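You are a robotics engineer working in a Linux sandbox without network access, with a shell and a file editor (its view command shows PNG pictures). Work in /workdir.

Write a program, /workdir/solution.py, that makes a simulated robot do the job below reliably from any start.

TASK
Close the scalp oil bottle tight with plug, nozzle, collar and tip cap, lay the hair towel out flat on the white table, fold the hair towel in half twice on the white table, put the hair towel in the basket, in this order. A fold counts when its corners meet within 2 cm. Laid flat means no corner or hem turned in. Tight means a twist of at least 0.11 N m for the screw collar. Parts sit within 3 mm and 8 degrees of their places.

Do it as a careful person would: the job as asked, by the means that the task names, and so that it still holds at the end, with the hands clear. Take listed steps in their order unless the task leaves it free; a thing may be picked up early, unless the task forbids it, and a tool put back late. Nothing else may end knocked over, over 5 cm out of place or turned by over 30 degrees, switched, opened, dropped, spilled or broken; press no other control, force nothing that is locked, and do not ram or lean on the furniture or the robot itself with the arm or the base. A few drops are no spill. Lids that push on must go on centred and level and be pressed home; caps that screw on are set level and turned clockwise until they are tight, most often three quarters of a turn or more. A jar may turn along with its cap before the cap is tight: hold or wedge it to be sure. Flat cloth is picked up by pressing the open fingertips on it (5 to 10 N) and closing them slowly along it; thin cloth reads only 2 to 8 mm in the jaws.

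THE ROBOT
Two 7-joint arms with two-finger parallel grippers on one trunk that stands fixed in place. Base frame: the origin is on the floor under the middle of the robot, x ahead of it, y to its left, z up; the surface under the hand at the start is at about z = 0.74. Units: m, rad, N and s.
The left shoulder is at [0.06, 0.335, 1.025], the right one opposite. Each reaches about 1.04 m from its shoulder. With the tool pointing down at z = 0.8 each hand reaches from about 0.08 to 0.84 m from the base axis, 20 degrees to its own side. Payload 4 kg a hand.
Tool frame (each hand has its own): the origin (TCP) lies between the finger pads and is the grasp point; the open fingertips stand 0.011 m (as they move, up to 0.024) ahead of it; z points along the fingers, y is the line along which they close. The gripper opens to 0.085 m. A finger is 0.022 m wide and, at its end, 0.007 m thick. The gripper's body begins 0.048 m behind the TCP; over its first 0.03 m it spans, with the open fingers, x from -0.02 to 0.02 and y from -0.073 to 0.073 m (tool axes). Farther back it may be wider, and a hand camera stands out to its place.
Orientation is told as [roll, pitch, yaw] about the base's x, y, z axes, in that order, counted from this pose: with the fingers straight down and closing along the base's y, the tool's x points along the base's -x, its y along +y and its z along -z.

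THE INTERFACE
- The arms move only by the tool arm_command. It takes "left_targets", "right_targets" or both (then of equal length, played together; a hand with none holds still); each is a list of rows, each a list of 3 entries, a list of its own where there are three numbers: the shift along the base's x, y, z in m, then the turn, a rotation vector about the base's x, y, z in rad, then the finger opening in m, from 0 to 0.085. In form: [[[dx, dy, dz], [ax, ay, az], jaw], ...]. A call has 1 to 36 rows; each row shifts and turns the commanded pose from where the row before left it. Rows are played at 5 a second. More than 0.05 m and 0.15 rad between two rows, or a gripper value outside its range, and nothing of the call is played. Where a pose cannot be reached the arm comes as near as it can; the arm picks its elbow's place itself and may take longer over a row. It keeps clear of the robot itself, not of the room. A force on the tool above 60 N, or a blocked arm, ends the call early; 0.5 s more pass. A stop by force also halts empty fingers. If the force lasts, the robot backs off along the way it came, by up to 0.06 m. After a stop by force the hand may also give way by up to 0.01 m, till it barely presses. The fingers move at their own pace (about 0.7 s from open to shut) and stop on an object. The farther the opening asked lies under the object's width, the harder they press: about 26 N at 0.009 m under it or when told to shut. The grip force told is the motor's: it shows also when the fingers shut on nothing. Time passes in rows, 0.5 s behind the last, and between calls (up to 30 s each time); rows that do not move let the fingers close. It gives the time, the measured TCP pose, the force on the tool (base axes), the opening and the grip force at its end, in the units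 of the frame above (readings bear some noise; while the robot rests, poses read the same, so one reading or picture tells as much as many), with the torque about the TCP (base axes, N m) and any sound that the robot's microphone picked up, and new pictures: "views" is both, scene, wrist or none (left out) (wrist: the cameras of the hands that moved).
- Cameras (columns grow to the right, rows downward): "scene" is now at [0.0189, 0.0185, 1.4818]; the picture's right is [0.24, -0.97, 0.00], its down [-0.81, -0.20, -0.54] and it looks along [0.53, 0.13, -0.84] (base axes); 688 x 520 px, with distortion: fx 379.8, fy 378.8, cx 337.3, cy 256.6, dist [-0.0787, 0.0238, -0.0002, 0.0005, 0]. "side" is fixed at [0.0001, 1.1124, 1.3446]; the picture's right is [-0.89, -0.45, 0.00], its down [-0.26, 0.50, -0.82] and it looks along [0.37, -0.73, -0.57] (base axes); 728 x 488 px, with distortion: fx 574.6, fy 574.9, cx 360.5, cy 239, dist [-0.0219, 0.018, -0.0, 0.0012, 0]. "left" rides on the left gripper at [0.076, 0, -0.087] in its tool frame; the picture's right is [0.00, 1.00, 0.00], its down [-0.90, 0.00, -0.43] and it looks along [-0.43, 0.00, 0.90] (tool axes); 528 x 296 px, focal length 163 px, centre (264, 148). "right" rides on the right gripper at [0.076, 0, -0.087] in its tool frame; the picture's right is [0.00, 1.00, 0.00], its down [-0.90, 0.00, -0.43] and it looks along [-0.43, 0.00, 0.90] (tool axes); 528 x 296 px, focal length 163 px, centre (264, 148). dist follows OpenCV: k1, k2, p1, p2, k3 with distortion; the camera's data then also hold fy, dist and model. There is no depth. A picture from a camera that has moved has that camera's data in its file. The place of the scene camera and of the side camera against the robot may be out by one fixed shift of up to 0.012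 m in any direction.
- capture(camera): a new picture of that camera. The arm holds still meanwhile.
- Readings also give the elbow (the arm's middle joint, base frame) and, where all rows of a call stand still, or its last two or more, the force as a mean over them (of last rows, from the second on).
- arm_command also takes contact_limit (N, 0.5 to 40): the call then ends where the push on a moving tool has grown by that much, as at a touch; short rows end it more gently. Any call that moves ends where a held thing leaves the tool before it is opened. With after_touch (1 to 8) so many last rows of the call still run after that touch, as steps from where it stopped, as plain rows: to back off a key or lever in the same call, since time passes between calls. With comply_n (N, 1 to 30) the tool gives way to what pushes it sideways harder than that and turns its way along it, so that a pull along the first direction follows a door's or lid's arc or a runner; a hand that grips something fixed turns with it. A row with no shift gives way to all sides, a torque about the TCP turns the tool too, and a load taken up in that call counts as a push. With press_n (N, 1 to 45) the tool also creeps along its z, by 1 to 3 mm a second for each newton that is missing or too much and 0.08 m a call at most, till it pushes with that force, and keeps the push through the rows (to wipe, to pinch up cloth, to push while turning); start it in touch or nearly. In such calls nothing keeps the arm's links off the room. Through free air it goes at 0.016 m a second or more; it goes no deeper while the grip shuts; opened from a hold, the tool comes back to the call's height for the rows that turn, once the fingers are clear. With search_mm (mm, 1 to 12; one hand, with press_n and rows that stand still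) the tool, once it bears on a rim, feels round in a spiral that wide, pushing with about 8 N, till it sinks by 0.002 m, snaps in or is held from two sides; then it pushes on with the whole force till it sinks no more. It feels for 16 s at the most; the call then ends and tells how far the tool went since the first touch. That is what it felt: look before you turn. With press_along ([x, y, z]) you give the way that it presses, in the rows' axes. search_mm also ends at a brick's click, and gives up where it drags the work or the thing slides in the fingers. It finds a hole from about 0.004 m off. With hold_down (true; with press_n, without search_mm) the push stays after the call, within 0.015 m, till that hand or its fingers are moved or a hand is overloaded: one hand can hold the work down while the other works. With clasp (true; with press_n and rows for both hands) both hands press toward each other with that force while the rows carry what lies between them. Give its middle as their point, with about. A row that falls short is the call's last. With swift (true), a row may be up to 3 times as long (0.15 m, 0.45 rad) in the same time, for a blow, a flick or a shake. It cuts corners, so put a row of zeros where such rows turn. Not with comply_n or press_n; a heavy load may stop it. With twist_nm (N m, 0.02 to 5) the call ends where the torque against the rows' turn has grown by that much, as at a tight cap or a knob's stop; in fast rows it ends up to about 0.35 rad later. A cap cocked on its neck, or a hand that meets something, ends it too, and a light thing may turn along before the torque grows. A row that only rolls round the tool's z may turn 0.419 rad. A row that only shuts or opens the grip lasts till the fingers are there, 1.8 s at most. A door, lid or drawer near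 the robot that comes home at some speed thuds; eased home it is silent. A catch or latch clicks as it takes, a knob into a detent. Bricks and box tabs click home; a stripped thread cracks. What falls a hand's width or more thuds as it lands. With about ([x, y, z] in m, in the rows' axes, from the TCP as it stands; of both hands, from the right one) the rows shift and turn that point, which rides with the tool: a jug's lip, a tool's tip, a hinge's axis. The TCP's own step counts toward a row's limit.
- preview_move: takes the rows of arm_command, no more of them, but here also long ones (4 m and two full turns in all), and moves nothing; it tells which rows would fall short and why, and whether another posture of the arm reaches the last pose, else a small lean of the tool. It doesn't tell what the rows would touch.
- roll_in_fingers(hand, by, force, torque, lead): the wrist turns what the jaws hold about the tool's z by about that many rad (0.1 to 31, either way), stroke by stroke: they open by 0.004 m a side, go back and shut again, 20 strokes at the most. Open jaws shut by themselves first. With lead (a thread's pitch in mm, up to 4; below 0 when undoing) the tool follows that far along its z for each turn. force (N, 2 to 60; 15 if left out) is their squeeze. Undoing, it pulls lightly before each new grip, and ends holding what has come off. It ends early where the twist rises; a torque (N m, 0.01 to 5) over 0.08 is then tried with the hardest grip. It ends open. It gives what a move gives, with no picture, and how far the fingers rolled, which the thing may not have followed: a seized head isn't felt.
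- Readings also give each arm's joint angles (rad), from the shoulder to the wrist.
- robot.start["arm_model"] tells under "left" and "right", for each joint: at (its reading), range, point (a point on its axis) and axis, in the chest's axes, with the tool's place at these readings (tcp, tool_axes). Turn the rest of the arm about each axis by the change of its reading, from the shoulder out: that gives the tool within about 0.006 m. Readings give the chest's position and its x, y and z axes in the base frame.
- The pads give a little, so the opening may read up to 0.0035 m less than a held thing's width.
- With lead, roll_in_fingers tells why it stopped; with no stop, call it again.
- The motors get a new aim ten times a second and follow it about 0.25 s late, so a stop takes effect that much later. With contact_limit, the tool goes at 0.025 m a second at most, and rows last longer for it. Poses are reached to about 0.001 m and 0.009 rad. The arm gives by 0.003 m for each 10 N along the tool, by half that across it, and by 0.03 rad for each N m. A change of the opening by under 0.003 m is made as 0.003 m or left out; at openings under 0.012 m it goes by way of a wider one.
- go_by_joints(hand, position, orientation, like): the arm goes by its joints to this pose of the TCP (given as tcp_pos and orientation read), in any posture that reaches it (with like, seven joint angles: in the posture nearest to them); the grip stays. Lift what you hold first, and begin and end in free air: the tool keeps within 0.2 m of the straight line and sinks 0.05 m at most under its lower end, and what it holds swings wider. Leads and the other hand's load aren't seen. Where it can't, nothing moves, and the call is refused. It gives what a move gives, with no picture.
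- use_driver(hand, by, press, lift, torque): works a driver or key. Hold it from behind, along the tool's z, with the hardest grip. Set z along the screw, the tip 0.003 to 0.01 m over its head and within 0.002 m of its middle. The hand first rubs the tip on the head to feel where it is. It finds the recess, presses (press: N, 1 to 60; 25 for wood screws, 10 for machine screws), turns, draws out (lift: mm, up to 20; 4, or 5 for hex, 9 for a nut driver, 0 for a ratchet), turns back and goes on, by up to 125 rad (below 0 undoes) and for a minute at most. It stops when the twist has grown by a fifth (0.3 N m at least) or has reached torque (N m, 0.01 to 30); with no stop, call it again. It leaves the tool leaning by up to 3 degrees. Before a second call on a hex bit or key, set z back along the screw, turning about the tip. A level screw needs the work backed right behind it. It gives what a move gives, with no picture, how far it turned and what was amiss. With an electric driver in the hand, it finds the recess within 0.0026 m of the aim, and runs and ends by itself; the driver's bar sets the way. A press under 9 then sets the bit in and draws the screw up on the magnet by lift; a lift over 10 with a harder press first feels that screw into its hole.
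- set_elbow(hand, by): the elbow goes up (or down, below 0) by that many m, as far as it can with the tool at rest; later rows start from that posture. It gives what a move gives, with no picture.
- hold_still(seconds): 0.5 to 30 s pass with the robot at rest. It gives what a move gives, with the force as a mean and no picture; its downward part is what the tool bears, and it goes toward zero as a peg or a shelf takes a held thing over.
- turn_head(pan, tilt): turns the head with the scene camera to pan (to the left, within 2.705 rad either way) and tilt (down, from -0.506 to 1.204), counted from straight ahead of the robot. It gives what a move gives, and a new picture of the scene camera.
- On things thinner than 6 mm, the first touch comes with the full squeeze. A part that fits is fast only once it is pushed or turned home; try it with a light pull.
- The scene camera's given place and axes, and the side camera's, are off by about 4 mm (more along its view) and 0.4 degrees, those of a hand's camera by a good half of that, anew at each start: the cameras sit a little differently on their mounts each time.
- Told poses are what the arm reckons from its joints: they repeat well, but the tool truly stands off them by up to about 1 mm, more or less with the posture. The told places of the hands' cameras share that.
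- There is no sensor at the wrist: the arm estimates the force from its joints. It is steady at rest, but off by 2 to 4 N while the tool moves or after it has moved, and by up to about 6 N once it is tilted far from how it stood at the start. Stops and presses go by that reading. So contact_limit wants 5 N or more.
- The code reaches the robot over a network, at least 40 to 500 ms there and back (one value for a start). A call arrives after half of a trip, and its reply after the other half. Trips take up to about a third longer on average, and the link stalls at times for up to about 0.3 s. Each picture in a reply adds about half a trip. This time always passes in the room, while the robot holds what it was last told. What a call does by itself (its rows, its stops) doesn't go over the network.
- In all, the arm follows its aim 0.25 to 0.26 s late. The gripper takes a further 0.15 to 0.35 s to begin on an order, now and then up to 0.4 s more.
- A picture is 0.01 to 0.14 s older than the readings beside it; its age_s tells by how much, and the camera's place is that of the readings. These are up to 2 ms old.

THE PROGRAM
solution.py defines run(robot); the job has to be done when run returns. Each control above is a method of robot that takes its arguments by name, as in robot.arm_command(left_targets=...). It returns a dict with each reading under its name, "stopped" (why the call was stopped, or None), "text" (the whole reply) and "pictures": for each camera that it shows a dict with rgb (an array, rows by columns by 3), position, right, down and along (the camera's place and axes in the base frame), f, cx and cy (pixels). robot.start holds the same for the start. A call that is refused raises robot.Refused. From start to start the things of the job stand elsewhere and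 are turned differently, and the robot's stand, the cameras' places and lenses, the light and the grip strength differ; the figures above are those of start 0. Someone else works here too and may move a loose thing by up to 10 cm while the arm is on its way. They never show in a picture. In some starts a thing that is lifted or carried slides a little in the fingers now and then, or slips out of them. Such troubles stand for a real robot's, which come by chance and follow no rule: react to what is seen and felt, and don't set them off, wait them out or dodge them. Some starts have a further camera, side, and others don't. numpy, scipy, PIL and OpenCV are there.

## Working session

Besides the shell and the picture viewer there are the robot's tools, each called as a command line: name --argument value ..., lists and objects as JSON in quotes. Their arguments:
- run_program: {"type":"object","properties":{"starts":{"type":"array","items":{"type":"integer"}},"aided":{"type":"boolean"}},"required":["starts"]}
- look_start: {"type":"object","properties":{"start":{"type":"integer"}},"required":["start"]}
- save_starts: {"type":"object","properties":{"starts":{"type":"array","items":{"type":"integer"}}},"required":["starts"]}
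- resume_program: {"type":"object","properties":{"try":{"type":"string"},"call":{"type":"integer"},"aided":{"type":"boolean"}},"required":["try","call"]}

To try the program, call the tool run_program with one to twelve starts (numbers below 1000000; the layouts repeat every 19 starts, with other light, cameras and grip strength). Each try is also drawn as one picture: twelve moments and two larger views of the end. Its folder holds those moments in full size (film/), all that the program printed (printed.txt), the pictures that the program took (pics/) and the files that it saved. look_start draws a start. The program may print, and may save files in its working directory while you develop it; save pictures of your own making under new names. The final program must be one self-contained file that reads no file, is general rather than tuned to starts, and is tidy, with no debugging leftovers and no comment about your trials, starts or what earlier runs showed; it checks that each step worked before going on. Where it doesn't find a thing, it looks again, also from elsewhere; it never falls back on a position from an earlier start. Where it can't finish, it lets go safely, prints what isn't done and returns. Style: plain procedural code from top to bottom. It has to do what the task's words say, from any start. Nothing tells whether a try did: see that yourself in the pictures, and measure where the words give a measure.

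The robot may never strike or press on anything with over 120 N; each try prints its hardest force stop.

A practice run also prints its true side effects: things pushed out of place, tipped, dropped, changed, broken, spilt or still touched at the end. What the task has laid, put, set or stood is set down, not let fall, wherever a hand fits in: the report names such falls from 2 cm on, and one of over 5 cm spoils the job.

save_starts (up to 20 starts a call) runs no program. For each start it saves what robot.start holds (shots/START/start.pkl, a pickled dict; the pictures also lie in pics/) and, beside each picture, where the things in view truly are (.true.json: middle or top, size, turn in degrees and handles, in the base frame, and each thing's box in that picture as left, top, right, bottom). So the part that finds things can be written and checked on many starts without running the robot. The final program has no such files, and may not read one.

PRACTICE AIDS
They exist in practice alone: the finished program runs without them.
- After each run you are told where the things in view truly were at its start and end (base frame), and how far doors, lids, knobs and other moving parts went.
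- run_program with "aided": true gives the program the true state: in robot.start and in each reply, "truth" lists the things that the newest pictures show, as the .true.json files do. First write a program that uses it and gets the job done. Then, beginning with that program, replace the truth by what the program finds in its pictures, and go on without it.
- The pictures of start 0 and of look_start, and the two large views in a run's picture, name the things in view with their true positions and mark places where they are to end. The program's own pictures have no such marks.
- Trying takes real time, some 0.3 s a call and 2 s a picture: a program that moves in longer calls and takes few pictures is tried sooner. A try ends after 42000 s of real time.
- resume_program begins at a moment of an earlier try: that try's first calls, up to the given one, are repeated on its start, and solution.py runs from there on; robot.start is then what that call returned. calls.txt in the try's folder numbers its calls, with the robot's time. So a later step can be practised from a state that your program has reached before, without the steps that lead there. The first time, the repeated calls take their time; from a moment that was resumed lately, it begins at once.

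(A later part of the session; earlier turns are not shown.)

View /workdir/v/a.png

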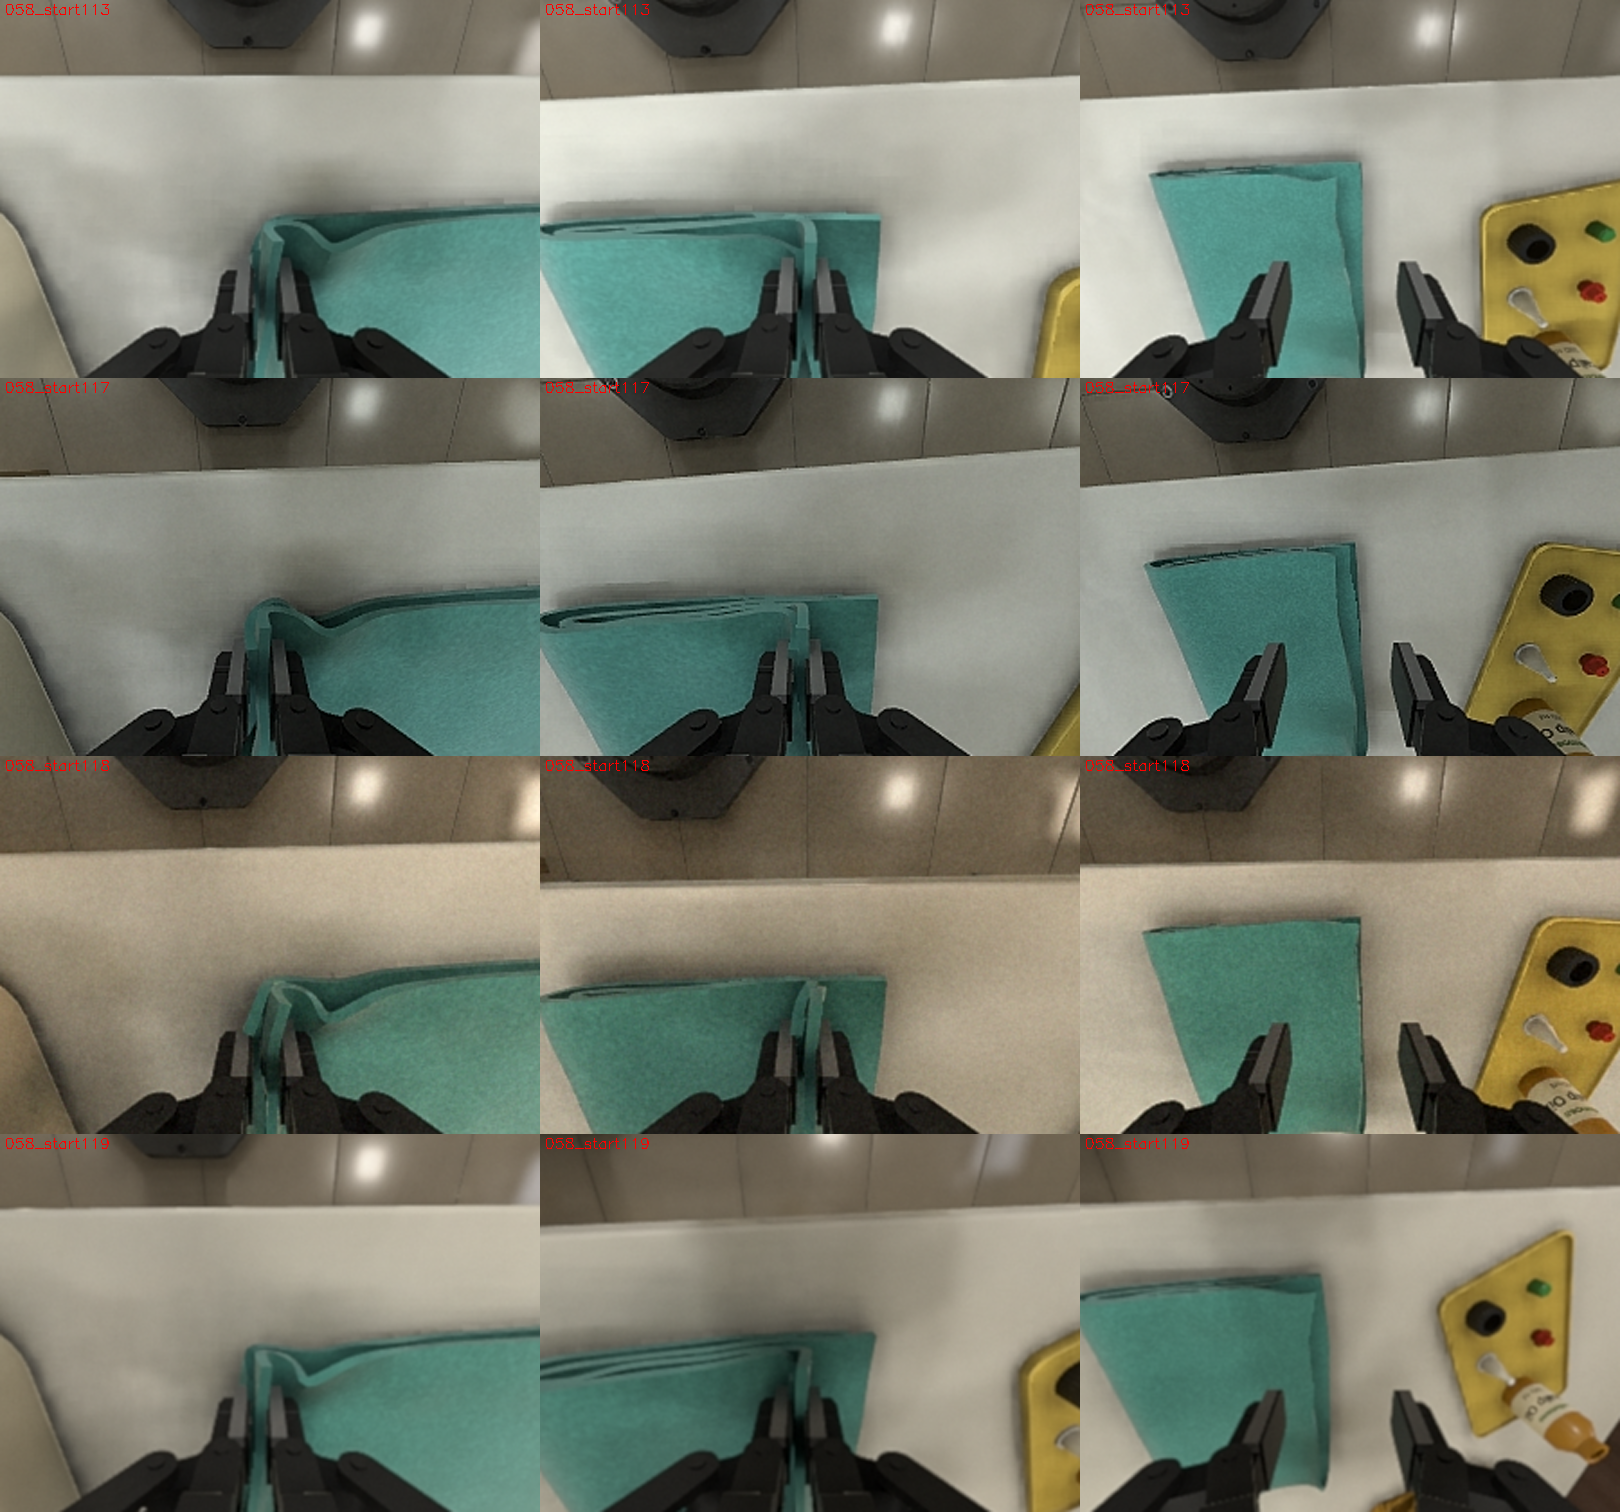

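```bash
cd /workdir && ls && ls dev tools && wc -l dev/s*.py dev/dbg2.py && cat dev/s4.py
```

```text
__pycache__
dev
pics
runs
shots
solution.py
start0
tools
v
dev:
b0.py
b1.py
b2.py
b3.py
b4.py
base.py
base_029.py
cal.py
cl.py
dbg.py
dbg2.py
e1.py
e2.py
e3.py
e4.py
e5.py
e5lib.py
e6.py
e7.py
e7lib.py
e8.py
find.py
ids.py
r1.py
r2.py
r3.py
rb.py
rf.py
rr.py
rt.py
ru.py
rv.py
rw.py
s1.py
s2.py
s3.py
s4.py
s5.py
see.py
solution_054.py
towel.py
towel_029.py
towel_old.py
x1.py
x2.py
x3.py
x4.py
x5.py
x6.py

tools:
folds.py
layouts.json
looks.py
mk.sh
mock.py
mock2.py
mont.py
ortho.py
pic.py
summ.py
t1.py
t10.py
t11.py
t12.py
t13.py
t14.py
t15.py
t16.py
t17.py
t18.py
t19.py
t2.py
t20.py
t21.py
t22.py
t23.py
t24.py
t25.py
t26.py
t27.py
t28.py
t29.py
t3.py
t30.py
t31.py
t32.py
t33.py
t34.py
t35.py
t36.py
t37.py
t38.py
t39.py
t4.py
t5.py
t6.py
t7.py
t8.py
t9.py
undef.py
var.sh
   217 dev/s1.py
   264 dev/s2.py
   207 dev/s3.py
   455 dev/s4.py
    44 dev/s5.py
    48 dev/see.py
  1324 dev/solution_054.py
    94 dev/dbg2.py
  2653 total


# The towel's shape

def towel_outline(picture, middle, z):
    """The towel's outline, anticlockwise with a point every 2 mm, or None."""
    xy = grid(middle, 0.8)
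    rgb = sample(picture, xy, z)
    _, red, blue = np.moveaxis(tones(rgb), -1, 0)
    mask = ndimage.binary_opening((red < -0.2) & (blue - red > 0.2), np.ones((3, 3)))
    if mask.sum() * CELL ** 2 < 0.008:
        return None
    green = rgb[..., 1] - rgb[..., 0]
    mask |= ndimage.binary_dilation(mask, iterations=3) & (green > 0.4 * np.median(green[mask]))
    mask = cv2.morphologyEx(mask.astype(np.uint8), cv2.MORPH_CLOSE, cv2.getStructuringElement(cv2.MORPH_ELLIPSE, (9, 9)))
    best = max(cv2.findContours(mask, cv2.RETR_EXTERNAL, cv2.CHAIN_APPROX_NONE)[0], key=cv2.contourArea)
    line = ndimage.gaussian_filter1d(xy[best[:, 0, 1], best[:, 0, 0]], 1.5, axis=0, mode="wrap")
    if cv2.contourArea(line.astype(np.float32), True) < 0:
        line = line[::-1]
    along = np.r_[0, np.cumsum(np.linalg.norm(np.diff(line, axis=0), axis=1))]
    return np.stack([np.interp(np.arange(0, along[-1], CELL), along, line[:, i]) for i in range(2)], 1)


def edge_gap(picture, point, outward, z, reach):
    """How far outward of a point the towel's edge runs; NaN if none is seen within reach."""
    steps = np.arange(-reach - 0.008, reach + 0.008, 0.0005)
    rgb = sample(picture, point + steps[:, None, None] * outward + np.linspace(-0.008, 0.008, 5)[:, None] * across(outward), z).mean(1)
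    last = max(np.flatnonzero(tones(rgb)[:, 1] < -0.18), default=0)
    if not 16 <= last < len(steps) - 16:
        return np.nan
    green = (rgb[:, 1] - rgb[:, 0])[last - 16:last + 16]
    return steps[last - 16] + 0.0005 * np.sum(green > (green[:6].mean() + green[-6:].mean()) / 2)


def corner_seen(picture, guess, outwards, z, reach):
    """The corner of the towel near a guess, from the two edges that face outwards, or None."""
    gaps = []
    for inside in (reach + 0.012, INSET):
        for out, other in (outwards, outwards[::-1]):
            gaps.append(edge_gap(picture, guess - inside * other, out, z, reach))
            guess = guess + out * np.nan_to_num(gaps[-1])
    log("   gaps", (np.array(gaps) * 1000).round(1), (guess * 1000).round(1))
    return None if np.isnan(gaps).reshape(2, 2).all(0).any() else guess


def tips_of(outline):
    """The outline's tips: index, place, inner angle and the heading into the cloth."""
    count = int(0.045 / CELL)
    onward, back = np.roll(outline, -count, 0) - outline, np.roll(outline, count, 0) - outline
    start = np.arctan2(onward[:, 1], onward[:, 0])
    angle = (np.arctan2(back[:, 1], back[:, 0]) - start) % (2 * np.pi)
    sharpest = (angle == ndimage.minimum_filter1d(angle, 2 * count, mode="wrap")) & (angle < max(2.3, angle.min() + 0.01))
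    return [{"at": i, "xy": outline[i], "angle": angle[i], "into": start[i] + angle[i] / 2} for i in np.flatnonzero(sharpest)]


def straight_hems(outline):
    """The hems that run straight from tip to tip, with the heading and length of the cloth behind them."""
    hems = []
    for first, second in itertools.permutations(tips_of(outline), 2):
        chord = second["xy"] - first["xy"]
        inward, span = across(unit(chord)), np.linalg.norm(chord)
        between = np.roll(outline, -first["at"], 0)[:(second["at"] - first["at"]) % len(outline) + 1]
        bulge = np.abs((between - first["xy"]) @ inward).max()
        blunt = [abs(tip["angle"] - 1.62) for tip in (first, second)]
        length, leg, trail = (SHORT, LONG, 0.0) if span < 0.34 else (LONG, SHORT, -np.pi / 2)
        lack = length - 0.006 - span
        flaw = abs(lack) + bulge + 0.03 * sum(blunt)
        if bulge < 0.04 and min(blunt) < 0.45 and ((outline - first["xy"]) @ inward).max() > 0.72 * leg:
            hems.append({"tips": (first, second), "body": heading(inward), "leg": leg, "trail": trail, "lack": lack,
                         "flaw": flaw, "clean": flaw < (0.05 if leg == LONG else 0.075) and max(blunt) < 0.45})
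    return hems


def four_corners(outline):
    """The corners of the four straight sides that fit an outline: near right, far right, far left and near left."""
    box = cv2.boxPoints(cv2.minAreaRect(outline.astype(np.float32))).astype(float)
    along = unit(max(np.roll(box, -1, 0) - box, key=lambda side: unit(side)[0]))
    axes = np.array([along, across(along)])
    local = outline @ axes.T
    low, high = local.min(0), local.max(0)
    side = np.argmin(np.hstack([local - low, high - local]), 1)
    inner = np.abs(local - (low + high) / 2) < (high - low) / 2 - 0.02
    lines = np.ones((4, 3))
    for k in range(4):
        own = local[(side == k) & inner[:, 1 - k % 2]]
        slope, offset = np.polyfit(own[:, 1 - k % 2], own[:, k % 2], 1) if len(own) > 9 else (0, np.r_[low, high][k])
        lines[k, 1 - k % 2], lines[k, 2] = -slope, offset
    return np.array([np.linalg.solve(lines[[k, k - 3], :2], lines[[k, k - 3], 2]) for k in range(4)]) @ axes


def has_shape(outline, folds):
    """Whether the towel has the straight sides, the full corners and the size that it has after so many folds."""
    if outline is None:
        return False
    shape, corners = SHAPES[folds], four_corners(outline)
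    sides = np.linalg.norm(np.roll(corners, -1, 0) - corners, axis=1)
    bulge = max(abs(cv2.pointPolygonTest(corners.astype(np.float32), point.tolist(), True)) for point in outline)
    gap = max(bulge, *[least_gap(outline, corner) for corner in corners])
    log("shape?", folds, sides.round(3), round(gap, 4))
    return gap < shape["gap"] and np.abs(sides - 2 * shape["sides"]).max() < shape["slack"]


def corners_meet(robot, outline):
    """Whether the top layer's corner, seen from close by as the innermost step from shade to light, lies on the outermost one."""
    _, _, far, near = four_corners(outline)
    outwards = (unit(near - far), -across(unit(near - far)))
    picture = look_down(robot, near, TABLE + 0.03, -np.pi / 2)
    corner = corner_seen(picture, near, outwards, TABLE + 0.014, 0.02)
    if corner is None:
        return False
    steps, top = np.arange(0, 0.06, 0.0005), corner
    for out, other, inside in ((*outwards[::-1], 0.024), (*outwards, 0.008)):
        strip = top - steps[:, None, None] * out - np.linspace(inside, inside + 0.012, 13)[:, None] * other
        rise = ndimage.gaussian_filter1d(tones(sample(picture, strip, TABLE + 0.02).mean(1))[:, 0], 2, order=1)
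        top = top - out * max(steps[(rise == ndimage.maximum_filter1d(rise, 7)) & (rise > 0.018)], default=0)
    corners("STAGGER %s" % ((corner - top) @ np.transpose(outwards) * 1000).round(1).tolist())
    return np.linalg.norm(top - corner) < V["meet"]


def look_at_towel(robot, folds):
    """The outline of the towel as the left camera sees it from above, or None."""
    shape = SHAPES[folds]
    for offset in ((0, 0), (-0.05, -0.15), (-0.05, 0.15)):
        middle, z = place["towel"] + shape["middle"] + offset, TABLE + 0.004 * (folds + 1)
        above = pose_at("left", (middle[0], middle[1] + 0.02, shape["height"]), -np.pi / 2)
        outline = towel_outline(look(robot, {"left": above, "right": aside("right")})["left"], middle, z)
        seen(outline, now["pictures"]["left"], middle, z)
        if outline is not None:
            break
    return outline


# Holding the towel

def at_tip(tip):
    """A grip is a place and the heading along which the fingers close."""
    return {"xy": tip["xy"] + 0.042 * toward(tip["into"]), "closing": tip["into"] + np.pi / 2}


def on_hem(corner, other, body, depth, inset=INSET):
    """The grip on a hem next to a corner, with what a closer look at that corner needs."""
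    outwards = (-toward(body), across(toward(body)) * np.sign((corner - other) @ across(toward(body))))
    return {"xy": corner - depth * outwards[0] - inset * outwards[1], "closing": body, "corner": corner, "outwards": outwards}


def middle_of(grips):
    return np.mean([grip["xy"] for grip in grips.values()], 0)


def grip_yaws(grips, end, turn):
    """For each hand the yaw that closes the fingers as wanted, suits its wrist and keeps its camera off the other hand."""
    def cost(yaws):
        strain, spots = 0, []
        for (hand, grip), yaw in zip(grips.items(), yaws):
            last = end + spun(grip["xy"] - middle_of(grips), turn)
            strain += max(abs(yaw - easy_yaw(hand, grip["xy"])), abs(yaw + turn - easy_yaw(hand, last))) ** 3
            spots.append([grip["xy"], grip["xy"] - LENS[0] * toward(yaw)])
        return strain + 1000 * max(0, 0.13 - least_gap(spots[0], spots[1:]))

    choices = [nearest_turn(grip["closing"] - np.pi / 2, -np.pi, np.pi) + np.array([-np.pi, 0, np.pi]) for grip in grips.values()]
    return dict(zip(grips, min(itertools.product(*choices), key=cost)))


def pinch(robot, grips, yaws, layers):
    """Looks again at the grips from close by, presses the open fingertips on the cloth and closes them along it.

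    On several layers the hand follows the closing, so that the finger on the cloth stays put and the layers don't slide."""
    jaw, press, height, tilt, thinnest = {1: (0.058, 8, 0.031, 0, 0.0015), 2: (*V["pinch2"], 0.003), 4: (*V["pinch4"], 0.008)}[layers]

    def over(hand, z):
        lean = -tilt * across(toward(grips[hand]["closing"]))
        return level_pose(hand, (*grips[hand]["xy"], TABLE + z), yaws[hand]) + [0, 0, 0, 0, *lean]

    travel(robot, {hand: [over(hand, 0.19), over(hand, 0.11)] for hand in grips}, jaw=jaw, views="wrist")
    for hand, grip in grips.items():
        if now["stopped"] or np.linalg.norm(tcp(hand) - over(hand, 0.11)[:3]) > 0.03:
            return False
        if "corner" in grip:
            corner = corner_seen(now["pictures"][hand], grip["corner"], grip["outwards"], TABLE + 0.003 * layers, 0.02)
            if corner is not None:
                grip["xy"] = grip["xy"] + corner - grip["corner"]
            elif layers > 1:
                return False
    travel(robot, {hand: [over(hand, height + 0.03), over(hand, height)] for hand in grips}, step=0.02)
    if layers == 1:
        steps = [(jaw, 0)] * 6 + [(gap, 0) for gap in np.linspace(jaw, 0.028, 5)[1:]] + [(0, 0)]
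    else:
        gaps = np.arange(jaw - 0.004, 0.006 * layers, -0.004)
        steps = [(jaw, 0)] * V["wait"] + [(gaps[0], 0.0003)] + [(gap, 0.002) for gap in gaps[1:]] + [(0, 0.002)] * 2 + [(0, 0)] * 2
    for grip in grips.values():
        grip["xy"] = grip["xy"] + sum(shift for _, shift in steps) * toward(grip["closing"])
    for _ in range(4):
        rows = {hand: [[[*(shift * toward(grip["closing"])).tolist(), 0], [0, 0, 0], float(gap)] for gap, shift in steps]
                for hand, grip in grips.items()}
        if not play(robot, rows, press_n=press)["stopped"]:
            break
        steps = [step for step in steps[:-1] if step[0] < max(map(width, grips))] + [(0, 0)]
    show("pinched", *grips)
    return all(map(holds, grips)) and min(map(width, grips)) > thinnest


def let_go(robot, hands, sweep=None):
    """Opens the fingers and lifts them. With a sweep the hand follows the opening, so that the finger on the cloth stays put."""
    if sweep is None:
        play(robot, {hand: still(0.058) for hand in hands})
    else:
        gaps = np.arange(max(map(width, hands)) + 0.004, 0.05, 0.004)
        rows = {}
        for hand in hands:
            here = pose_of(hand)
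            poses = [here] + [pose_at(hand, here[:3] + [*(unit(sweep) * V["lead"] * i), tips_ahead(gap) - tips_ahead(0)], here[3]) for i, gap in enumerate(gaps)]
            rows[hand] = [row(a, b, gap) for a, b, gap in zip(poses, poses[1:], gaps)]
        play(robot, rows)
    travel(robot, {hand: [pose_at(hand, tcp(hand) + [0, 0, 0.1], pose_of(hand)[3])] for hand in hands}, step=0.03)


def carry(robot, hold, stations, **options):
    """Takes the hands that hold the towel through stations of their middle: place, height over the table and turn."""
    paths = {hand: [pose_at(hand, (*(xy + spun(arm, turn)), TABLE + z), yaw + turn) for xy, z, turn in stations]
             for hand, (arm, yaw) in hold.items()}
    travel(robot, paths, **options)
    carried(hold, options)
    return not now["stopped"] and all(map(holds, hold))


def put_back(robot):
    """Lays the towel back on the table with a hand that still has it."""
    log("RECOVER")
    hand = next(filter(holds, HANDS), None)
    free = [other for other in HANDS if other != hand]
    play(robot, {other: still(OPEN) for other in free})
    travel(robot, {other: [raised(other), aside(other)] for other in free})
    if hand:
        way, hold = toward(SLANT if hand == "left" else -SLANT), {hand: (np.zeros(2), pose_of(hand)[3])}
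        carry(robot, hold, [(tcp(hand)[:2], 0.4, 0), (place["towel"] - 0.2 * way, 0.54, 0)], step=0.03)
        carry(robot, hold, [(place["towel"] + 0.225 * way, 0.035, 0)], step=0.02)
        let_go(robot, [hand])


def bring(robot, hold, stations, step=0.015, **options):
    """Carries the towel, and puts it back if that fails."""
    brought = carry(robot, hold, stations, step=step, **options)
    if not brought:
        put_back(robot)
    return brought


def take_hold(robot, grips, end, turn=0.0, layers=1, wider=0.0):
    """Pinches the towel and lifts it a little, to carry it to end and turn it on the way.

    Gives each hand's offset from the middle of the grips and its yaw, as they are to be there, or None."""
    if pinch(robot, grips, grip_yaws(grips, end, turn), layers):
        arms = {hand: grip["xy"] - middle_of(grips) for hand, grip in grips.items()}
        hold = {hand: (spun(arm + wider / 2 * unit(arm), turn), pose_of(hand)[3] + turn) for hand, arm in arms.items()}
        if carry(robot, hold, [(middle_of(grips), 0.055, -turn)], step=0.02):
            return hold
    log("MISSED")
    let_go(robot, grips)
    return None


def take_up(robot, grips, body, trail, start, top, rise, wider=0.0, layers=1):
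    """Lifts the towel by rise toward its body and lets it hang from top over start. The heading body is turned to trail."""
    turn = nearest_turn(trail - body, 0)
    over = middle_of(grips) + rise * toward(body)
    hold = take_hold(robot, grips, start, turn, layers, wider)
    if hold is None or not bring(robot, hold, [(over, top, -turn), ((over + start) / 2, top, -turn / 2), (start, top, 0)], 0.03):
        return None
    play(robot, {hand: still(0, 6) for hand in grips})
    return hold


# Laying the towel out

def trail_out(robot, grips, body, tail, trail, reach, drag, rise, wider=0.0):
    """Takes the towel up and trails it out: its tail ends at tail, toward the heading trail, and the hands reach before it."""
    way = [(-drag - 0.02, reach + 0.037), (0.015 - drag, reach + 0.003), (0.045, reach - 0.02),
           (reach - 0.075, 0.09), (reach - 0.025, 0.045), (reach, 0.035)]
    stations = [(tail - gone * toward(trail), z, 0) for gone, z in way]
    hold = take_up(robot, grips, body, trail, stations[0][0], reach + 0.05, rise, wider)
    if hold is None or not bring(robot, hold, stations):
        return False
    let_go(robot, grips)
    return True


def lay_by_tip(robot, tip):
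    tail = place["towel"] - 0.235 * toward(SLANT) + [0, 0.02]
    return trail_out(robot, {"left": at_tip(tip)}, tip["into"], tail, SLANT + np.pi, 0.46, 0.055, 0.09)


def lay_by_diagonal(robot, ends):
    left, right = sorted(ends, key=lambda tip: -tip["xy"] @ toward(1.0))
    line, trail = left["xy"] - right["xy"], SLANT + np.pi / 2
    grips, wider = {"left": at_tip(left), "right": at_tip(right)}, np.clip(0.55 - np.linalg.norm(line), 0, 0.04)
    return trail_out(robot, grips, heading(across(line)), place["towel"] + 0.24 * toward(trail), trail, 0.24, 0, 0, wider)


def lay_by_hem(robot, hem, depth):
    """Lays the towel out by its near hem, toward the robot, or by its left one, toward the left."""
    lack, leg, trail = hem["lack"], hem["leg"], hem["trail"]
    turned_in = hem["clean"] and lack > 0.014
    inset = min(lack + 0.015, 0.05) if turned_in else INSET
    grips = {hand: at_tip(tip) if tip["angle"] < 1.2 else on_hem(tip["xy"], other["xy"], hem["body"], depth, inset)
             for hand, (tip, other) in zip(HANDS, (hem["tips"], hem["tips"][::-1]))}
    tail = place["towel"] + leg / 2 * toward(trail) - [0, 0 if leg == SHORT else 0.02 if hem["clean"] else 0.035]
    reach = leg - FLAP - (0 if hem["clean"] else 0.01)
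    wider = 0.006 if turned_in else np.clip(lack + 0.002, 0, 0.012)
    if leg == LONG:
        return trail_out(robot, grips, hem["body"], tail, trail, reach, 0.01, leg / 2, wider)
    # The right wrist works next to the left upper arm here, so the left arm stays bent with its elbow swung out.
    stretch["left"] = 0.65
    move(robot, "left", level_pose("left", (*grips["left"]["xy"], CLEAR), -np.pi))
    swing_elbow(robot, "left", -0.13)
    laid = trail_out(robot, grips, hem["body"], tail, trail, reach, 0.01, leg / 2, wider)
    move(robot, "right", shifted(pose_of("right"), dy=-0.15), aside("right"))
    swing_elbow(robot, "left", 0.2)
    stretch["left"] = stretch["right"]
    return laid


def flatten(robot):
    """Lays the towel out by a tip, then by its diagonal, then by its hems until it lies flat. Gives its outline or None."""
    last, misses = None, 0
    for _ in range(14):
        outline = look_at_towel(robot, 0)
        if outline is None or has_shape(outline, 0):
            return outline
        tips = sorted(tips_of(outline), key=lambda tip: -np.linalg.norm(tip["xy"] - outline.mean(0)))
        ends = max(itertools.product(tips, tips), key=lambda pair: np.linalg.norm(pair[0]["xy"] - pair[1]["xy"]))
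        diagonal = ends[0]["xy"] - ends[1]["xy"]
        hems = straight_hems(outline) if cv2.contourArea(outline.astype(np.float32)) > 0.27 * LONG * SHORT else []
        hems = [hem for hem in hems if np.cos(hem["body"] - hem["trail"]) > 0.5 and hem["trail"] != last
                and (hem["clean"] or (hem["leg"] == LONG and hem["flaw"] < 0.14))]
        if hems and last != "tip" and misses < 3:
            hem = min(hems, key=lambda hem: hem["flaw"] + 0.05 * (not hem["clean"]))
            log("ACTION hem", round(hem["trail"], 1), hem["clean"], round(hem["flaw"], 3), round(hem["lack"], 3))
            step, laid = hem["trail"], lay_by_hem(robot, hem, 0.01 + 0.005 * misses)
        elif last != "diagonal" and misses < 2 and np.linalg.norm(diagonal) > 0.485 and abs(diagonal @ toward(SLANT)) > 0.4:
            log("ACTION diagonal")
            step, laid = "diagonal", lay_by_diagonal(robot, ends)
        else:
            tip = min(tips, key=lambda tip: tip["xy"] @ toward(SLANT)) if last == "tip" and not misses else tips[misses % len(tips)]
            log("ACTION tip")
            step, laid = "tip", lay_by_tip(robot, tip)
        last, misses = (step, 0) if laid else (last, misses + 1)
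    return None


# Folding the towel and putting it away

def lower_onto(robot, hold, guesses, outwards, z, offsets, way, lead, sweep=None):
    """Looks at the corners that the held ones are to meet, and brings these down on them along a way."""
    targets = {hand: corner_seen(now["pictures"][hand], guesses[hand], outwards[hand], z, 0.06) for hand in HANDS}
    if any(target is None for target in targets.values()):
        put_back(robot)
        return
    targets = {hand: targets[hand] - INSET * outwards[hand][1] + offsets[hand] for hand in HANDS}
    turn = nearest_turn(heading(targets["left"] - targets["right"]) - heading(hold["left"][0]), 0)
    end = np.mean([targets[hand] - spun(hold[hand][0], turn) for hand in lead], 0)
    log("AIM", end.round(4), round(turn, 3))
    if bring(robot, hold, [(end - back * spun(outwards["left"][0], turn), height, turn) for back, height in way], 0.012):
        let_go(robot, HANDS, sweep)


def fold_once(robot, outline):
    """Takes the towel up by its near hem, combs its tail over the table's edge, lays half of it down and brings the hem back.

    The upper layer is set a little to the left, for the second fold takes that much of the outer layer."""
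    right, _, _, left = four_corners(outline)
    body = heading(across(right - left))
    grips = {"left": on_hem(left, right, body, 0.01), "right": on_hem(right, left, body, 0.01)}
    tail, ahead = np.array([place["edge"] + 0.06, place["towel"][1] - 0.007]), toward(0)
    stations = [(tail + gone * ahead, z, 0) for gone, z in ((-0.085, 0.41), (0.06, 0.41), (0.269, 0.2), (0.184, 0.175))]
    hold = take_up(robot, grips, body, 0, stations[0][0], LONG + 0.01, 0.1, 0.002)
    if hold and bring(robot, hold, stations, views="wrist"):
        outwards = {"left": (-ahead, across(ahead)), "right": (-ahead, -across(ahead))}
        guesses = {hand: tail + SHORT / 2 * outwards[hand][1] for hand in HANDS}
        offsets = {hand: np.array([beyond, V["shift"]]) for hand, beyond in zip(HANDS, V["beyond1"])}
        lower_onto(robot, hold, guesses, outwards, TABLE + 0.003, offsets, V["land1"], HANDS, V["sweep1"])


def fold_twice(robot, outline):
    """Pinches both layers at the right side and carries them over to the left side."""
    near, far, far_left, near_left = four_corners(outline)
    ahead = across(unit(far - near))
    grips = {"left": on_hem(far, near, heading(ahead), V["depth2"]), "right": on_hem(near, far, heading(ahead), V["depth2"])}
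    hold = take_hold(robot, grips, (near_left + far_left) / 2, layers=2)
    stations = [(middle_of(grips) + gone * ahead, z, 0) for gone, z in ((0.025, 0.075), (0.1, 0.125))]
    if hold and bring(robot, hold, stations, views="wrist"):
        outwards = {hand: (ahead, grips[hand]["outwards"][1]) for hand in HANDS}
        guesses = {"left": far_left - 0.01 * ahead, "right": near_left - 0.01 * ahead}
        offsets = dict.fromkeys(HANDS, -V["off2"] * ahead + V["back2"] * across(ahead))
        way = V["land2"]
        lower_onto(robot, hold, guesses, outwards, TABLE + 0.009, offsets, way, ["right"], 0.04 * ahead)


def fold(robot, outline, folds):
    """Makes the next fold, trying again while the towel lies as before. Gives its new outline or None."""
    for _ in range(3):
        (fold_once, fold_twice)[folds](robot, outline)
        outline = look_at_towel(robot, folds + 1)
        log("FOLD%d" % (folds + 1), now["clock"])
        if has_shape(outline, folds + 1):
            return outline if folds == 0 or corners_meet(robot, outline) else None
        outline = look_at_towel(robot, folds)
        if not has_shape(outline, folds):
            break
    return None


def lay_in_basket(robot, outline):
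    """Pinches all layers next to the corners, closing toward the towel's middle, and trails it into the basket along that line."""
    right, _, _, left = four_corners(outline)
    body, (middle, turn), slant = heading(across(right - left)), place["basket"], V["slant"]
    depth, inset = V["depth4"] * toward(slant) + [0, SHORT / 4 - LONG / 4 * np.tan(slant)]
    grips = {"right": dict(on_hem(left, right, body, depth, inset), closing=body - slant)}
    trail, tail = turn - slant, toward(slant) @ [LONG / 4, SHORT / 4]
    reach = tail + LONG / 4 / np.cos(slant) - 0.033 - V["depth4"]
    way = ((-0.012, reach + 0.099), (-0.008, reach + 0.039), (0.03, reach), (reach - 0.07, 0.104), (reach - 0.02, 0.066), (reach - 0.004, 0.052))
    stations = [(middle + V["bias"] * toward(turn) + (tail - gone) * toward(trail), z, 0) for gone, z in way]
    hold = take_up(robot, grips, body - slant, trail, stations[0][0], stations[0][1], 0.1, layers=4)
    if hold:
        carry(robot, {"right": (np.zeros(2), nearest_turn(trail - np.pi / 2, hold["right"][1], np.pi))}, stations[1:], step=0.015)
        let_go(robot, grips, -toward(trail))
    return hold is not None


def look_at_basket(robot):
    """Notes where the basket stands, and tells whether the towel lies in it."""
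    for shift in (0.04, -0.04):
        middle = place["basket"][0]
        picture = look(robot, {"left": aside("left"), "right": pose_at("right", (middle[0] + shift, middle[1], 1.08), -np.pi)})["right"]
        outline = towel_outline(picture, middle, TABLE + 0.02)
        seen(outline, picture, middle, TABLE + 0.02)
        log("   in basket?", outline is not None and (max(outside("basket", xy) for xy in outline), has_shape(outline, 2)))
        if outline is not None and max(outside("basket", xy) for xy in outline) < 0.01:
            return True
        basket = find_dish(picture, DISHES["basket"], middle, 0.6)
        if basket:
            place["basket"] = basket
            break
    return False


def stow(robot, outline):
    """Puts the folded towel in the basket, trying again while it lies folded on the table."""
    for _ in range(3):
        look_at_basket(robot)
        if lay_in_basket(robot, outline) and look_at_basket(robot):
            return True
        outline = look_at_towel(robot, 2)
        if not has_shape(outline, 2):
            break
    return False
```

```bash
cd /workdir && cat dev/s5.py dev/dbg2.py dev/ids.py dev/rw.py dev/rv.py tools/mk.sh
```

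```text
# The job

def do_job(robot):
    """Does the steps in their order, and starts over with the towel where a fold comes undone. Gives how many are done."""
    if not survey(robot):
        print("The towel, the tray or the basket is not to be seen.")
        return 0
    if not close_bottle(robot):
        return 0
    log("BOTTLE", now["clock"])
    for _ in range(4):
        outline = flatten(robot)
        if outline is None:
            return 1
        log("FLAT", now["clock"])
        for folds in (0, 1):
            if outline is not None:
                outline = fold(robot, outline, folds)
        if outline is not None and stow(robot, outline):
            return 4
    return 2 if outline is None else 3


def hands_off(robot):
    """Sets down what is still held, opens the fingers and draws the hands back."""
    for hand in filter(holds, HANDS):
        move(robot, hand, shifted(pose_of(hand), dz=TABLE + 0.03 - tcp(hand)[2]), step=0.005, contact_limit=8)
    for hand in HANDS:
        if tcp(hand)[2] < CLEAR - 0.01 or not jaws[hand]:
            play(robot, {hand: still(OPEN)})
            move(robot, hand, shifted(pose_of(hand), *(-0.1 * tool_axes(pose_of(hand))[:, 2])))


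def run(robot):
    steps = ("close the bottle", "lay the towel out flat", "fold it twice", "put it in the basket")
    done = 0
    try:
        done = do_job(robot)
    except robot.Refused as refusal:
        print("The robot refused a move:", refusal)
    hands_off(robot)
    print("Not done: " + ", ".join(steps[done:]) + "." if steps[done:] else "The job is done.")


import time
T0 = time.time()
V = {"peek": True, "miss": {}, "thumb": False, "beyond1": (0.037, 0.047), "land1": ((0.075, 0.135), (0.03, 0.09), (0, 0.062)), "sweep1": None,
     "pinch2": (0.06, 11, 0.034, 0.06), "depth2": 0.014, "off2": 0.027, "land2": ((0.06, 0.1), (0.03, 0.07), (0.008, 0.052), (0, 0.043)),
     "pinch4": (0.066, 15, 0.047, 0.24), "land4": ((0.155, 0.074), (0.165, 0.064)), "depth4": 0.018, "lead": 0.002, "wait": 9, "shift": 0.0115, "meet": 0.0185, "slant": 0.4, "bias": 0, "back2": 0.003}
LOG = open("log.txt", "w")
known = {}
count = [0]


def log(*what):
    print(*what, file=LOG, flush=True)


def brief(reply):
    return [l[:200] for l in reply.get("text", "").split("\n") if l and not any(l.startswith(k) for k in ("clock", "left_", "right_", "chest", "head", "left joints", "right joints"))]


def truth(name):
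    return next((t for t in now.get("truth") or [] if name in t["name"]), None)


def watch(reply):
    if reply.get("stopped"):
        log("STOP", reply["clock"], reply["stopped"], *brief(reply))
    elif any("heard" in l for l in brief(reply)):
        log("SOUND", reply["clock"], *brief(reply))
    if not reply.get("pictures"):
        now["truth"] = None
    if time.time() - T0 > V.get("cap", 1e9):
        V["cap"] = 1e9
        raise TimeoutError("dev cap")


def shortfall(at, options):
    for hand, goal in at.items():
        miss = pose_of(hand) - goal
        if not now["stopped"] and (np.linalg.norm(miss[:3]) > 0.006 or np.linalg.norm(miss[3:]) > 0.05):
            log("SHORT", now["clock"], hand, goal.round(3).tolist(), miss.round(3).tolist(), now[hand + "_joint angles"], *brief(now))


def show(tag, *hands):
    for hand in hands:
        log(tag, "t", now["clock"], "r", round(time.time() - T0), hand[0], pose_of(hand).round(4).tolist(), "F", now[hand + "_force"], "w", now[hand + "_width"], now[hand + "_finger_force"], *brief(now))


def measured(name, xy, share, coloured=None):
    key = {"bottle": "scalp oil bottle", "closed bottle": "collar", "cap": "tip cap"}.get(name.replace("top ", ""), name.replace("top ", ""))
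    t = truth(key)
    log("measured", name, now["clock"], xy.round(4), "share", round(share, 2), coloured, t and ("err", ((xy - t["centre"][:2]) * 1000).round(1).tolist(), "z", t["centre"][2]))


def corners(tag):
    t = truth("hair towel")
    log("  ", tag, now["clock"], t and (np.array(t["own_corners"]) * 1000).round().astype(int).tolist(), t and t["lies_open"], "top", t and t["top_z"])
    return t and np.array(t["own_corners"])


def carried(hold, options):
    log("carry", now["clock"], [(pose_of(hand).round(3).tolist(), width(hand), now[hand + "_force"]) for hand in hold])
    if options.get("views"):
        corners("carried")


def seen(outline, picture, middle, z):
    count[0] += 1
    steps = np.arange(-0.4, 0.4, CELL)
    xy = np.stack(np.meshgrid(middle[0] - steps, middle[1] - steps, indexing="ij"), -1)
    im = np.nan_to_num(sample(picture, xy, z)).clip(0, 255).astype(np.uint8)[..., ::-1].copy()
    px = lambda p: tuple(int(round(v)) for v in ((middle - p[:2] + 0.4) / CELL)[::-1])
    c = corners("look %d" % count[0])
    if outline is not None:
        for tip in tips_of(outline):
            cv2.circle(im, px(tip["xy"]), 4, (0, 0, 255), 1)
        log("   quad", (four_corners(outline) * 1000).round().astype(int).tolist(), "tips", [(t["xy"].round(3).tolist(), round(float(t["angle"]), 2)) for t in tips_of(outline)], "hems", [(round(h["body"], 1), round(float(h["flaw"]), 3)) for h in straight_hems(outline)])
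    if c is not None:
        for p in c:
            cv2.circle(im, px(p), 2, (255, 0, 255), -1)
    cv2.imwrite("look%02d.png" % count[0], im)


def peek(robot, tag, name):
    key = {"bottle": "scalp oil bottle", "closed bottle": "scalp oil bottle", "cap": "tip cap"}.get(name, name)
    t = next((t for t in robot.capture(camera="left").get("truth") or [] if key in t["name"]), None) if V["peek"] else None
    log("peek", tag, name, now["clock"], width("left"), t and ((t["centre"] - tcp("left") + [0, 0, grip_height(name) - ROUND[name]["height"] / 2 if "bottle" not in name else grip_height(name) - .05]) * 1000).round(1), t and t["tilt"])




def where(robot, camera, goal=None):
    t = next((t for t in robot.capture(camera=camera).get("truth") or [] if "scalp oil bottle" in t["name"]), None) if V["peek"] else None
    log("where", camera, now["clock"], goal, t and t["centre"], t and t["tilt"])
IDS = {0: [0.4956, 0.5236], 1: [0.4213, 0.3453], 2: [0.3773, 0.4407], 3: [0.5092, 0.4599], 4: [0.4589, 0.5895], 5: [0.4398, 0.6105], 6: [0.3798, 0.4988], 7: [0.424, 0.4887], 8: [0.4046, 0.463], 9: [0.5095, 0.5709], 10: [0.1635, 0.6577], 11: [0.4874, 0.4708], 12: [0.441, 0.4458], 13: [0.3964, 0.4852], 14: [0.4388, 0.6112], 15: [0.3373, 0.4843], 16: [0.3942, 0.4878], 17: [0.4633, 0.5011], 18: [0.4355, 0.4515]}

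def start_id(robot):
    p = np.array(robot.start["left_tcp_pos"][:2])
    return min(IDS, key=lambda i: np.linalg.norm(p - IDS[i]))


_job, _pinch, _let_go, _meet = do_job, pinch, let_go, corners_meet
SLANTS = (0.37, 0.48)


def close_bottle(robot):
    return True


def glance(robot, tag):
    if V.get("late"):
        note(robot.capture(camera="right"))
        corners("%s %s tcp %s w %s" % (tag, V["late"], (tcp("right") * 1000).round().tolist(), width("right")))


def pinch(robot, grips, yaws, layers):
    V["late"] = {1: None, 2: "F2", 4: "S%d" % round(100 * V["slant"])}[layers]
    V["wait"] = 6 if layers == 2 else 9
    out = _pinch(robot, grips, yaws, layers)
    glance(robot, "PINCHED")
    return out


def let_go(robot, hands, sweep=None):
    glance(robot, "LANDED")
    _let_go(robot, hands, sweep)
    glance(robot, "LEFT")


def corners_meet(robot, outline):
    log("MEET", _meet(robot, outline))
    return True


def stow(robot, outline):
    look_at_basket(robot)
    for i in range(3):
        V["slant"] = SLANTS[(V["k"] + i) % 2]
        lay_in_basket(robot, outline)
        look_at_basket(robot)
        outline = towel_outline(now["pictures"]["right"], place["basket"][0], TABLE + 0.02)
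        if outline is None or cv2.contourArea(outline.astype(np.float32)) < 0.028:
            break
    return True


def do_job(robot):
    V["k"] = k = int(robot.start["pictures"]["left"]["rgb"].sum()) % 4
    V.update(cap=4200, peek=False, bias=0.008)
    log("START", k)
    try:
        return _job(robot)
    except TimeoutError:
        log("CAP")
        return 0


_job, _pinch, _let_go, _meet = do_job, pinch, let_go, corners_meet
LANDS = {"M": ((0.16, 0.066), (0.176, 0.052)), "C": ((0.165, 0.06), (0.188, 0.042))}


def glance(robot, tag):
    if V.get("late"):
        note(robot.capture(camera="right"))
        corners("%s %s tcp %s w %s" % (tag, V["late"], (tcp("right") * 1000).round().tolist(), width("right")))


def pinch(robot, grips, yaws, layers):
    V["late"] = {1: None, 2: "F2", 4: "MC"[V["k"] % 2]}[layers]
    V["wait"] = 6 if layers == 2 else 9
    V["land4"] = LANDS["MC"[V["k"] % 2]]
    out = _pinch(robot, grips, yaws, layers)
    glance(robot, "PINCHED")
    return out


def let_go(robot, hands, sweep=None):
    glance(robot, "LANDED")
    _let_go(robot, hands, sweep)
    glance(robot, "LEFT")


def corners_meet(robot, outline):
    log("MEET", _meet(robot, outline))
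    return True


def do_job(robot):
    V["k"] = k = int(robot.start["pictures"]["left"]["rgb"].sum()) % 4
    V.update(cap=6600, peek=False, land4=LANDS["MC"[k % 2]])
    log("START", k)
    try:
        return _job(robot)
    except TimeoutError:
        log("CAP")
        return 0
cd /workdir && cat dev/s1.py dev/s2.py dev/s3.py dev/s4.py dev/s5.py dev/dbg2.py dev/ids.py "$@" > solution.py && python3 -m py_compile solution.py
```

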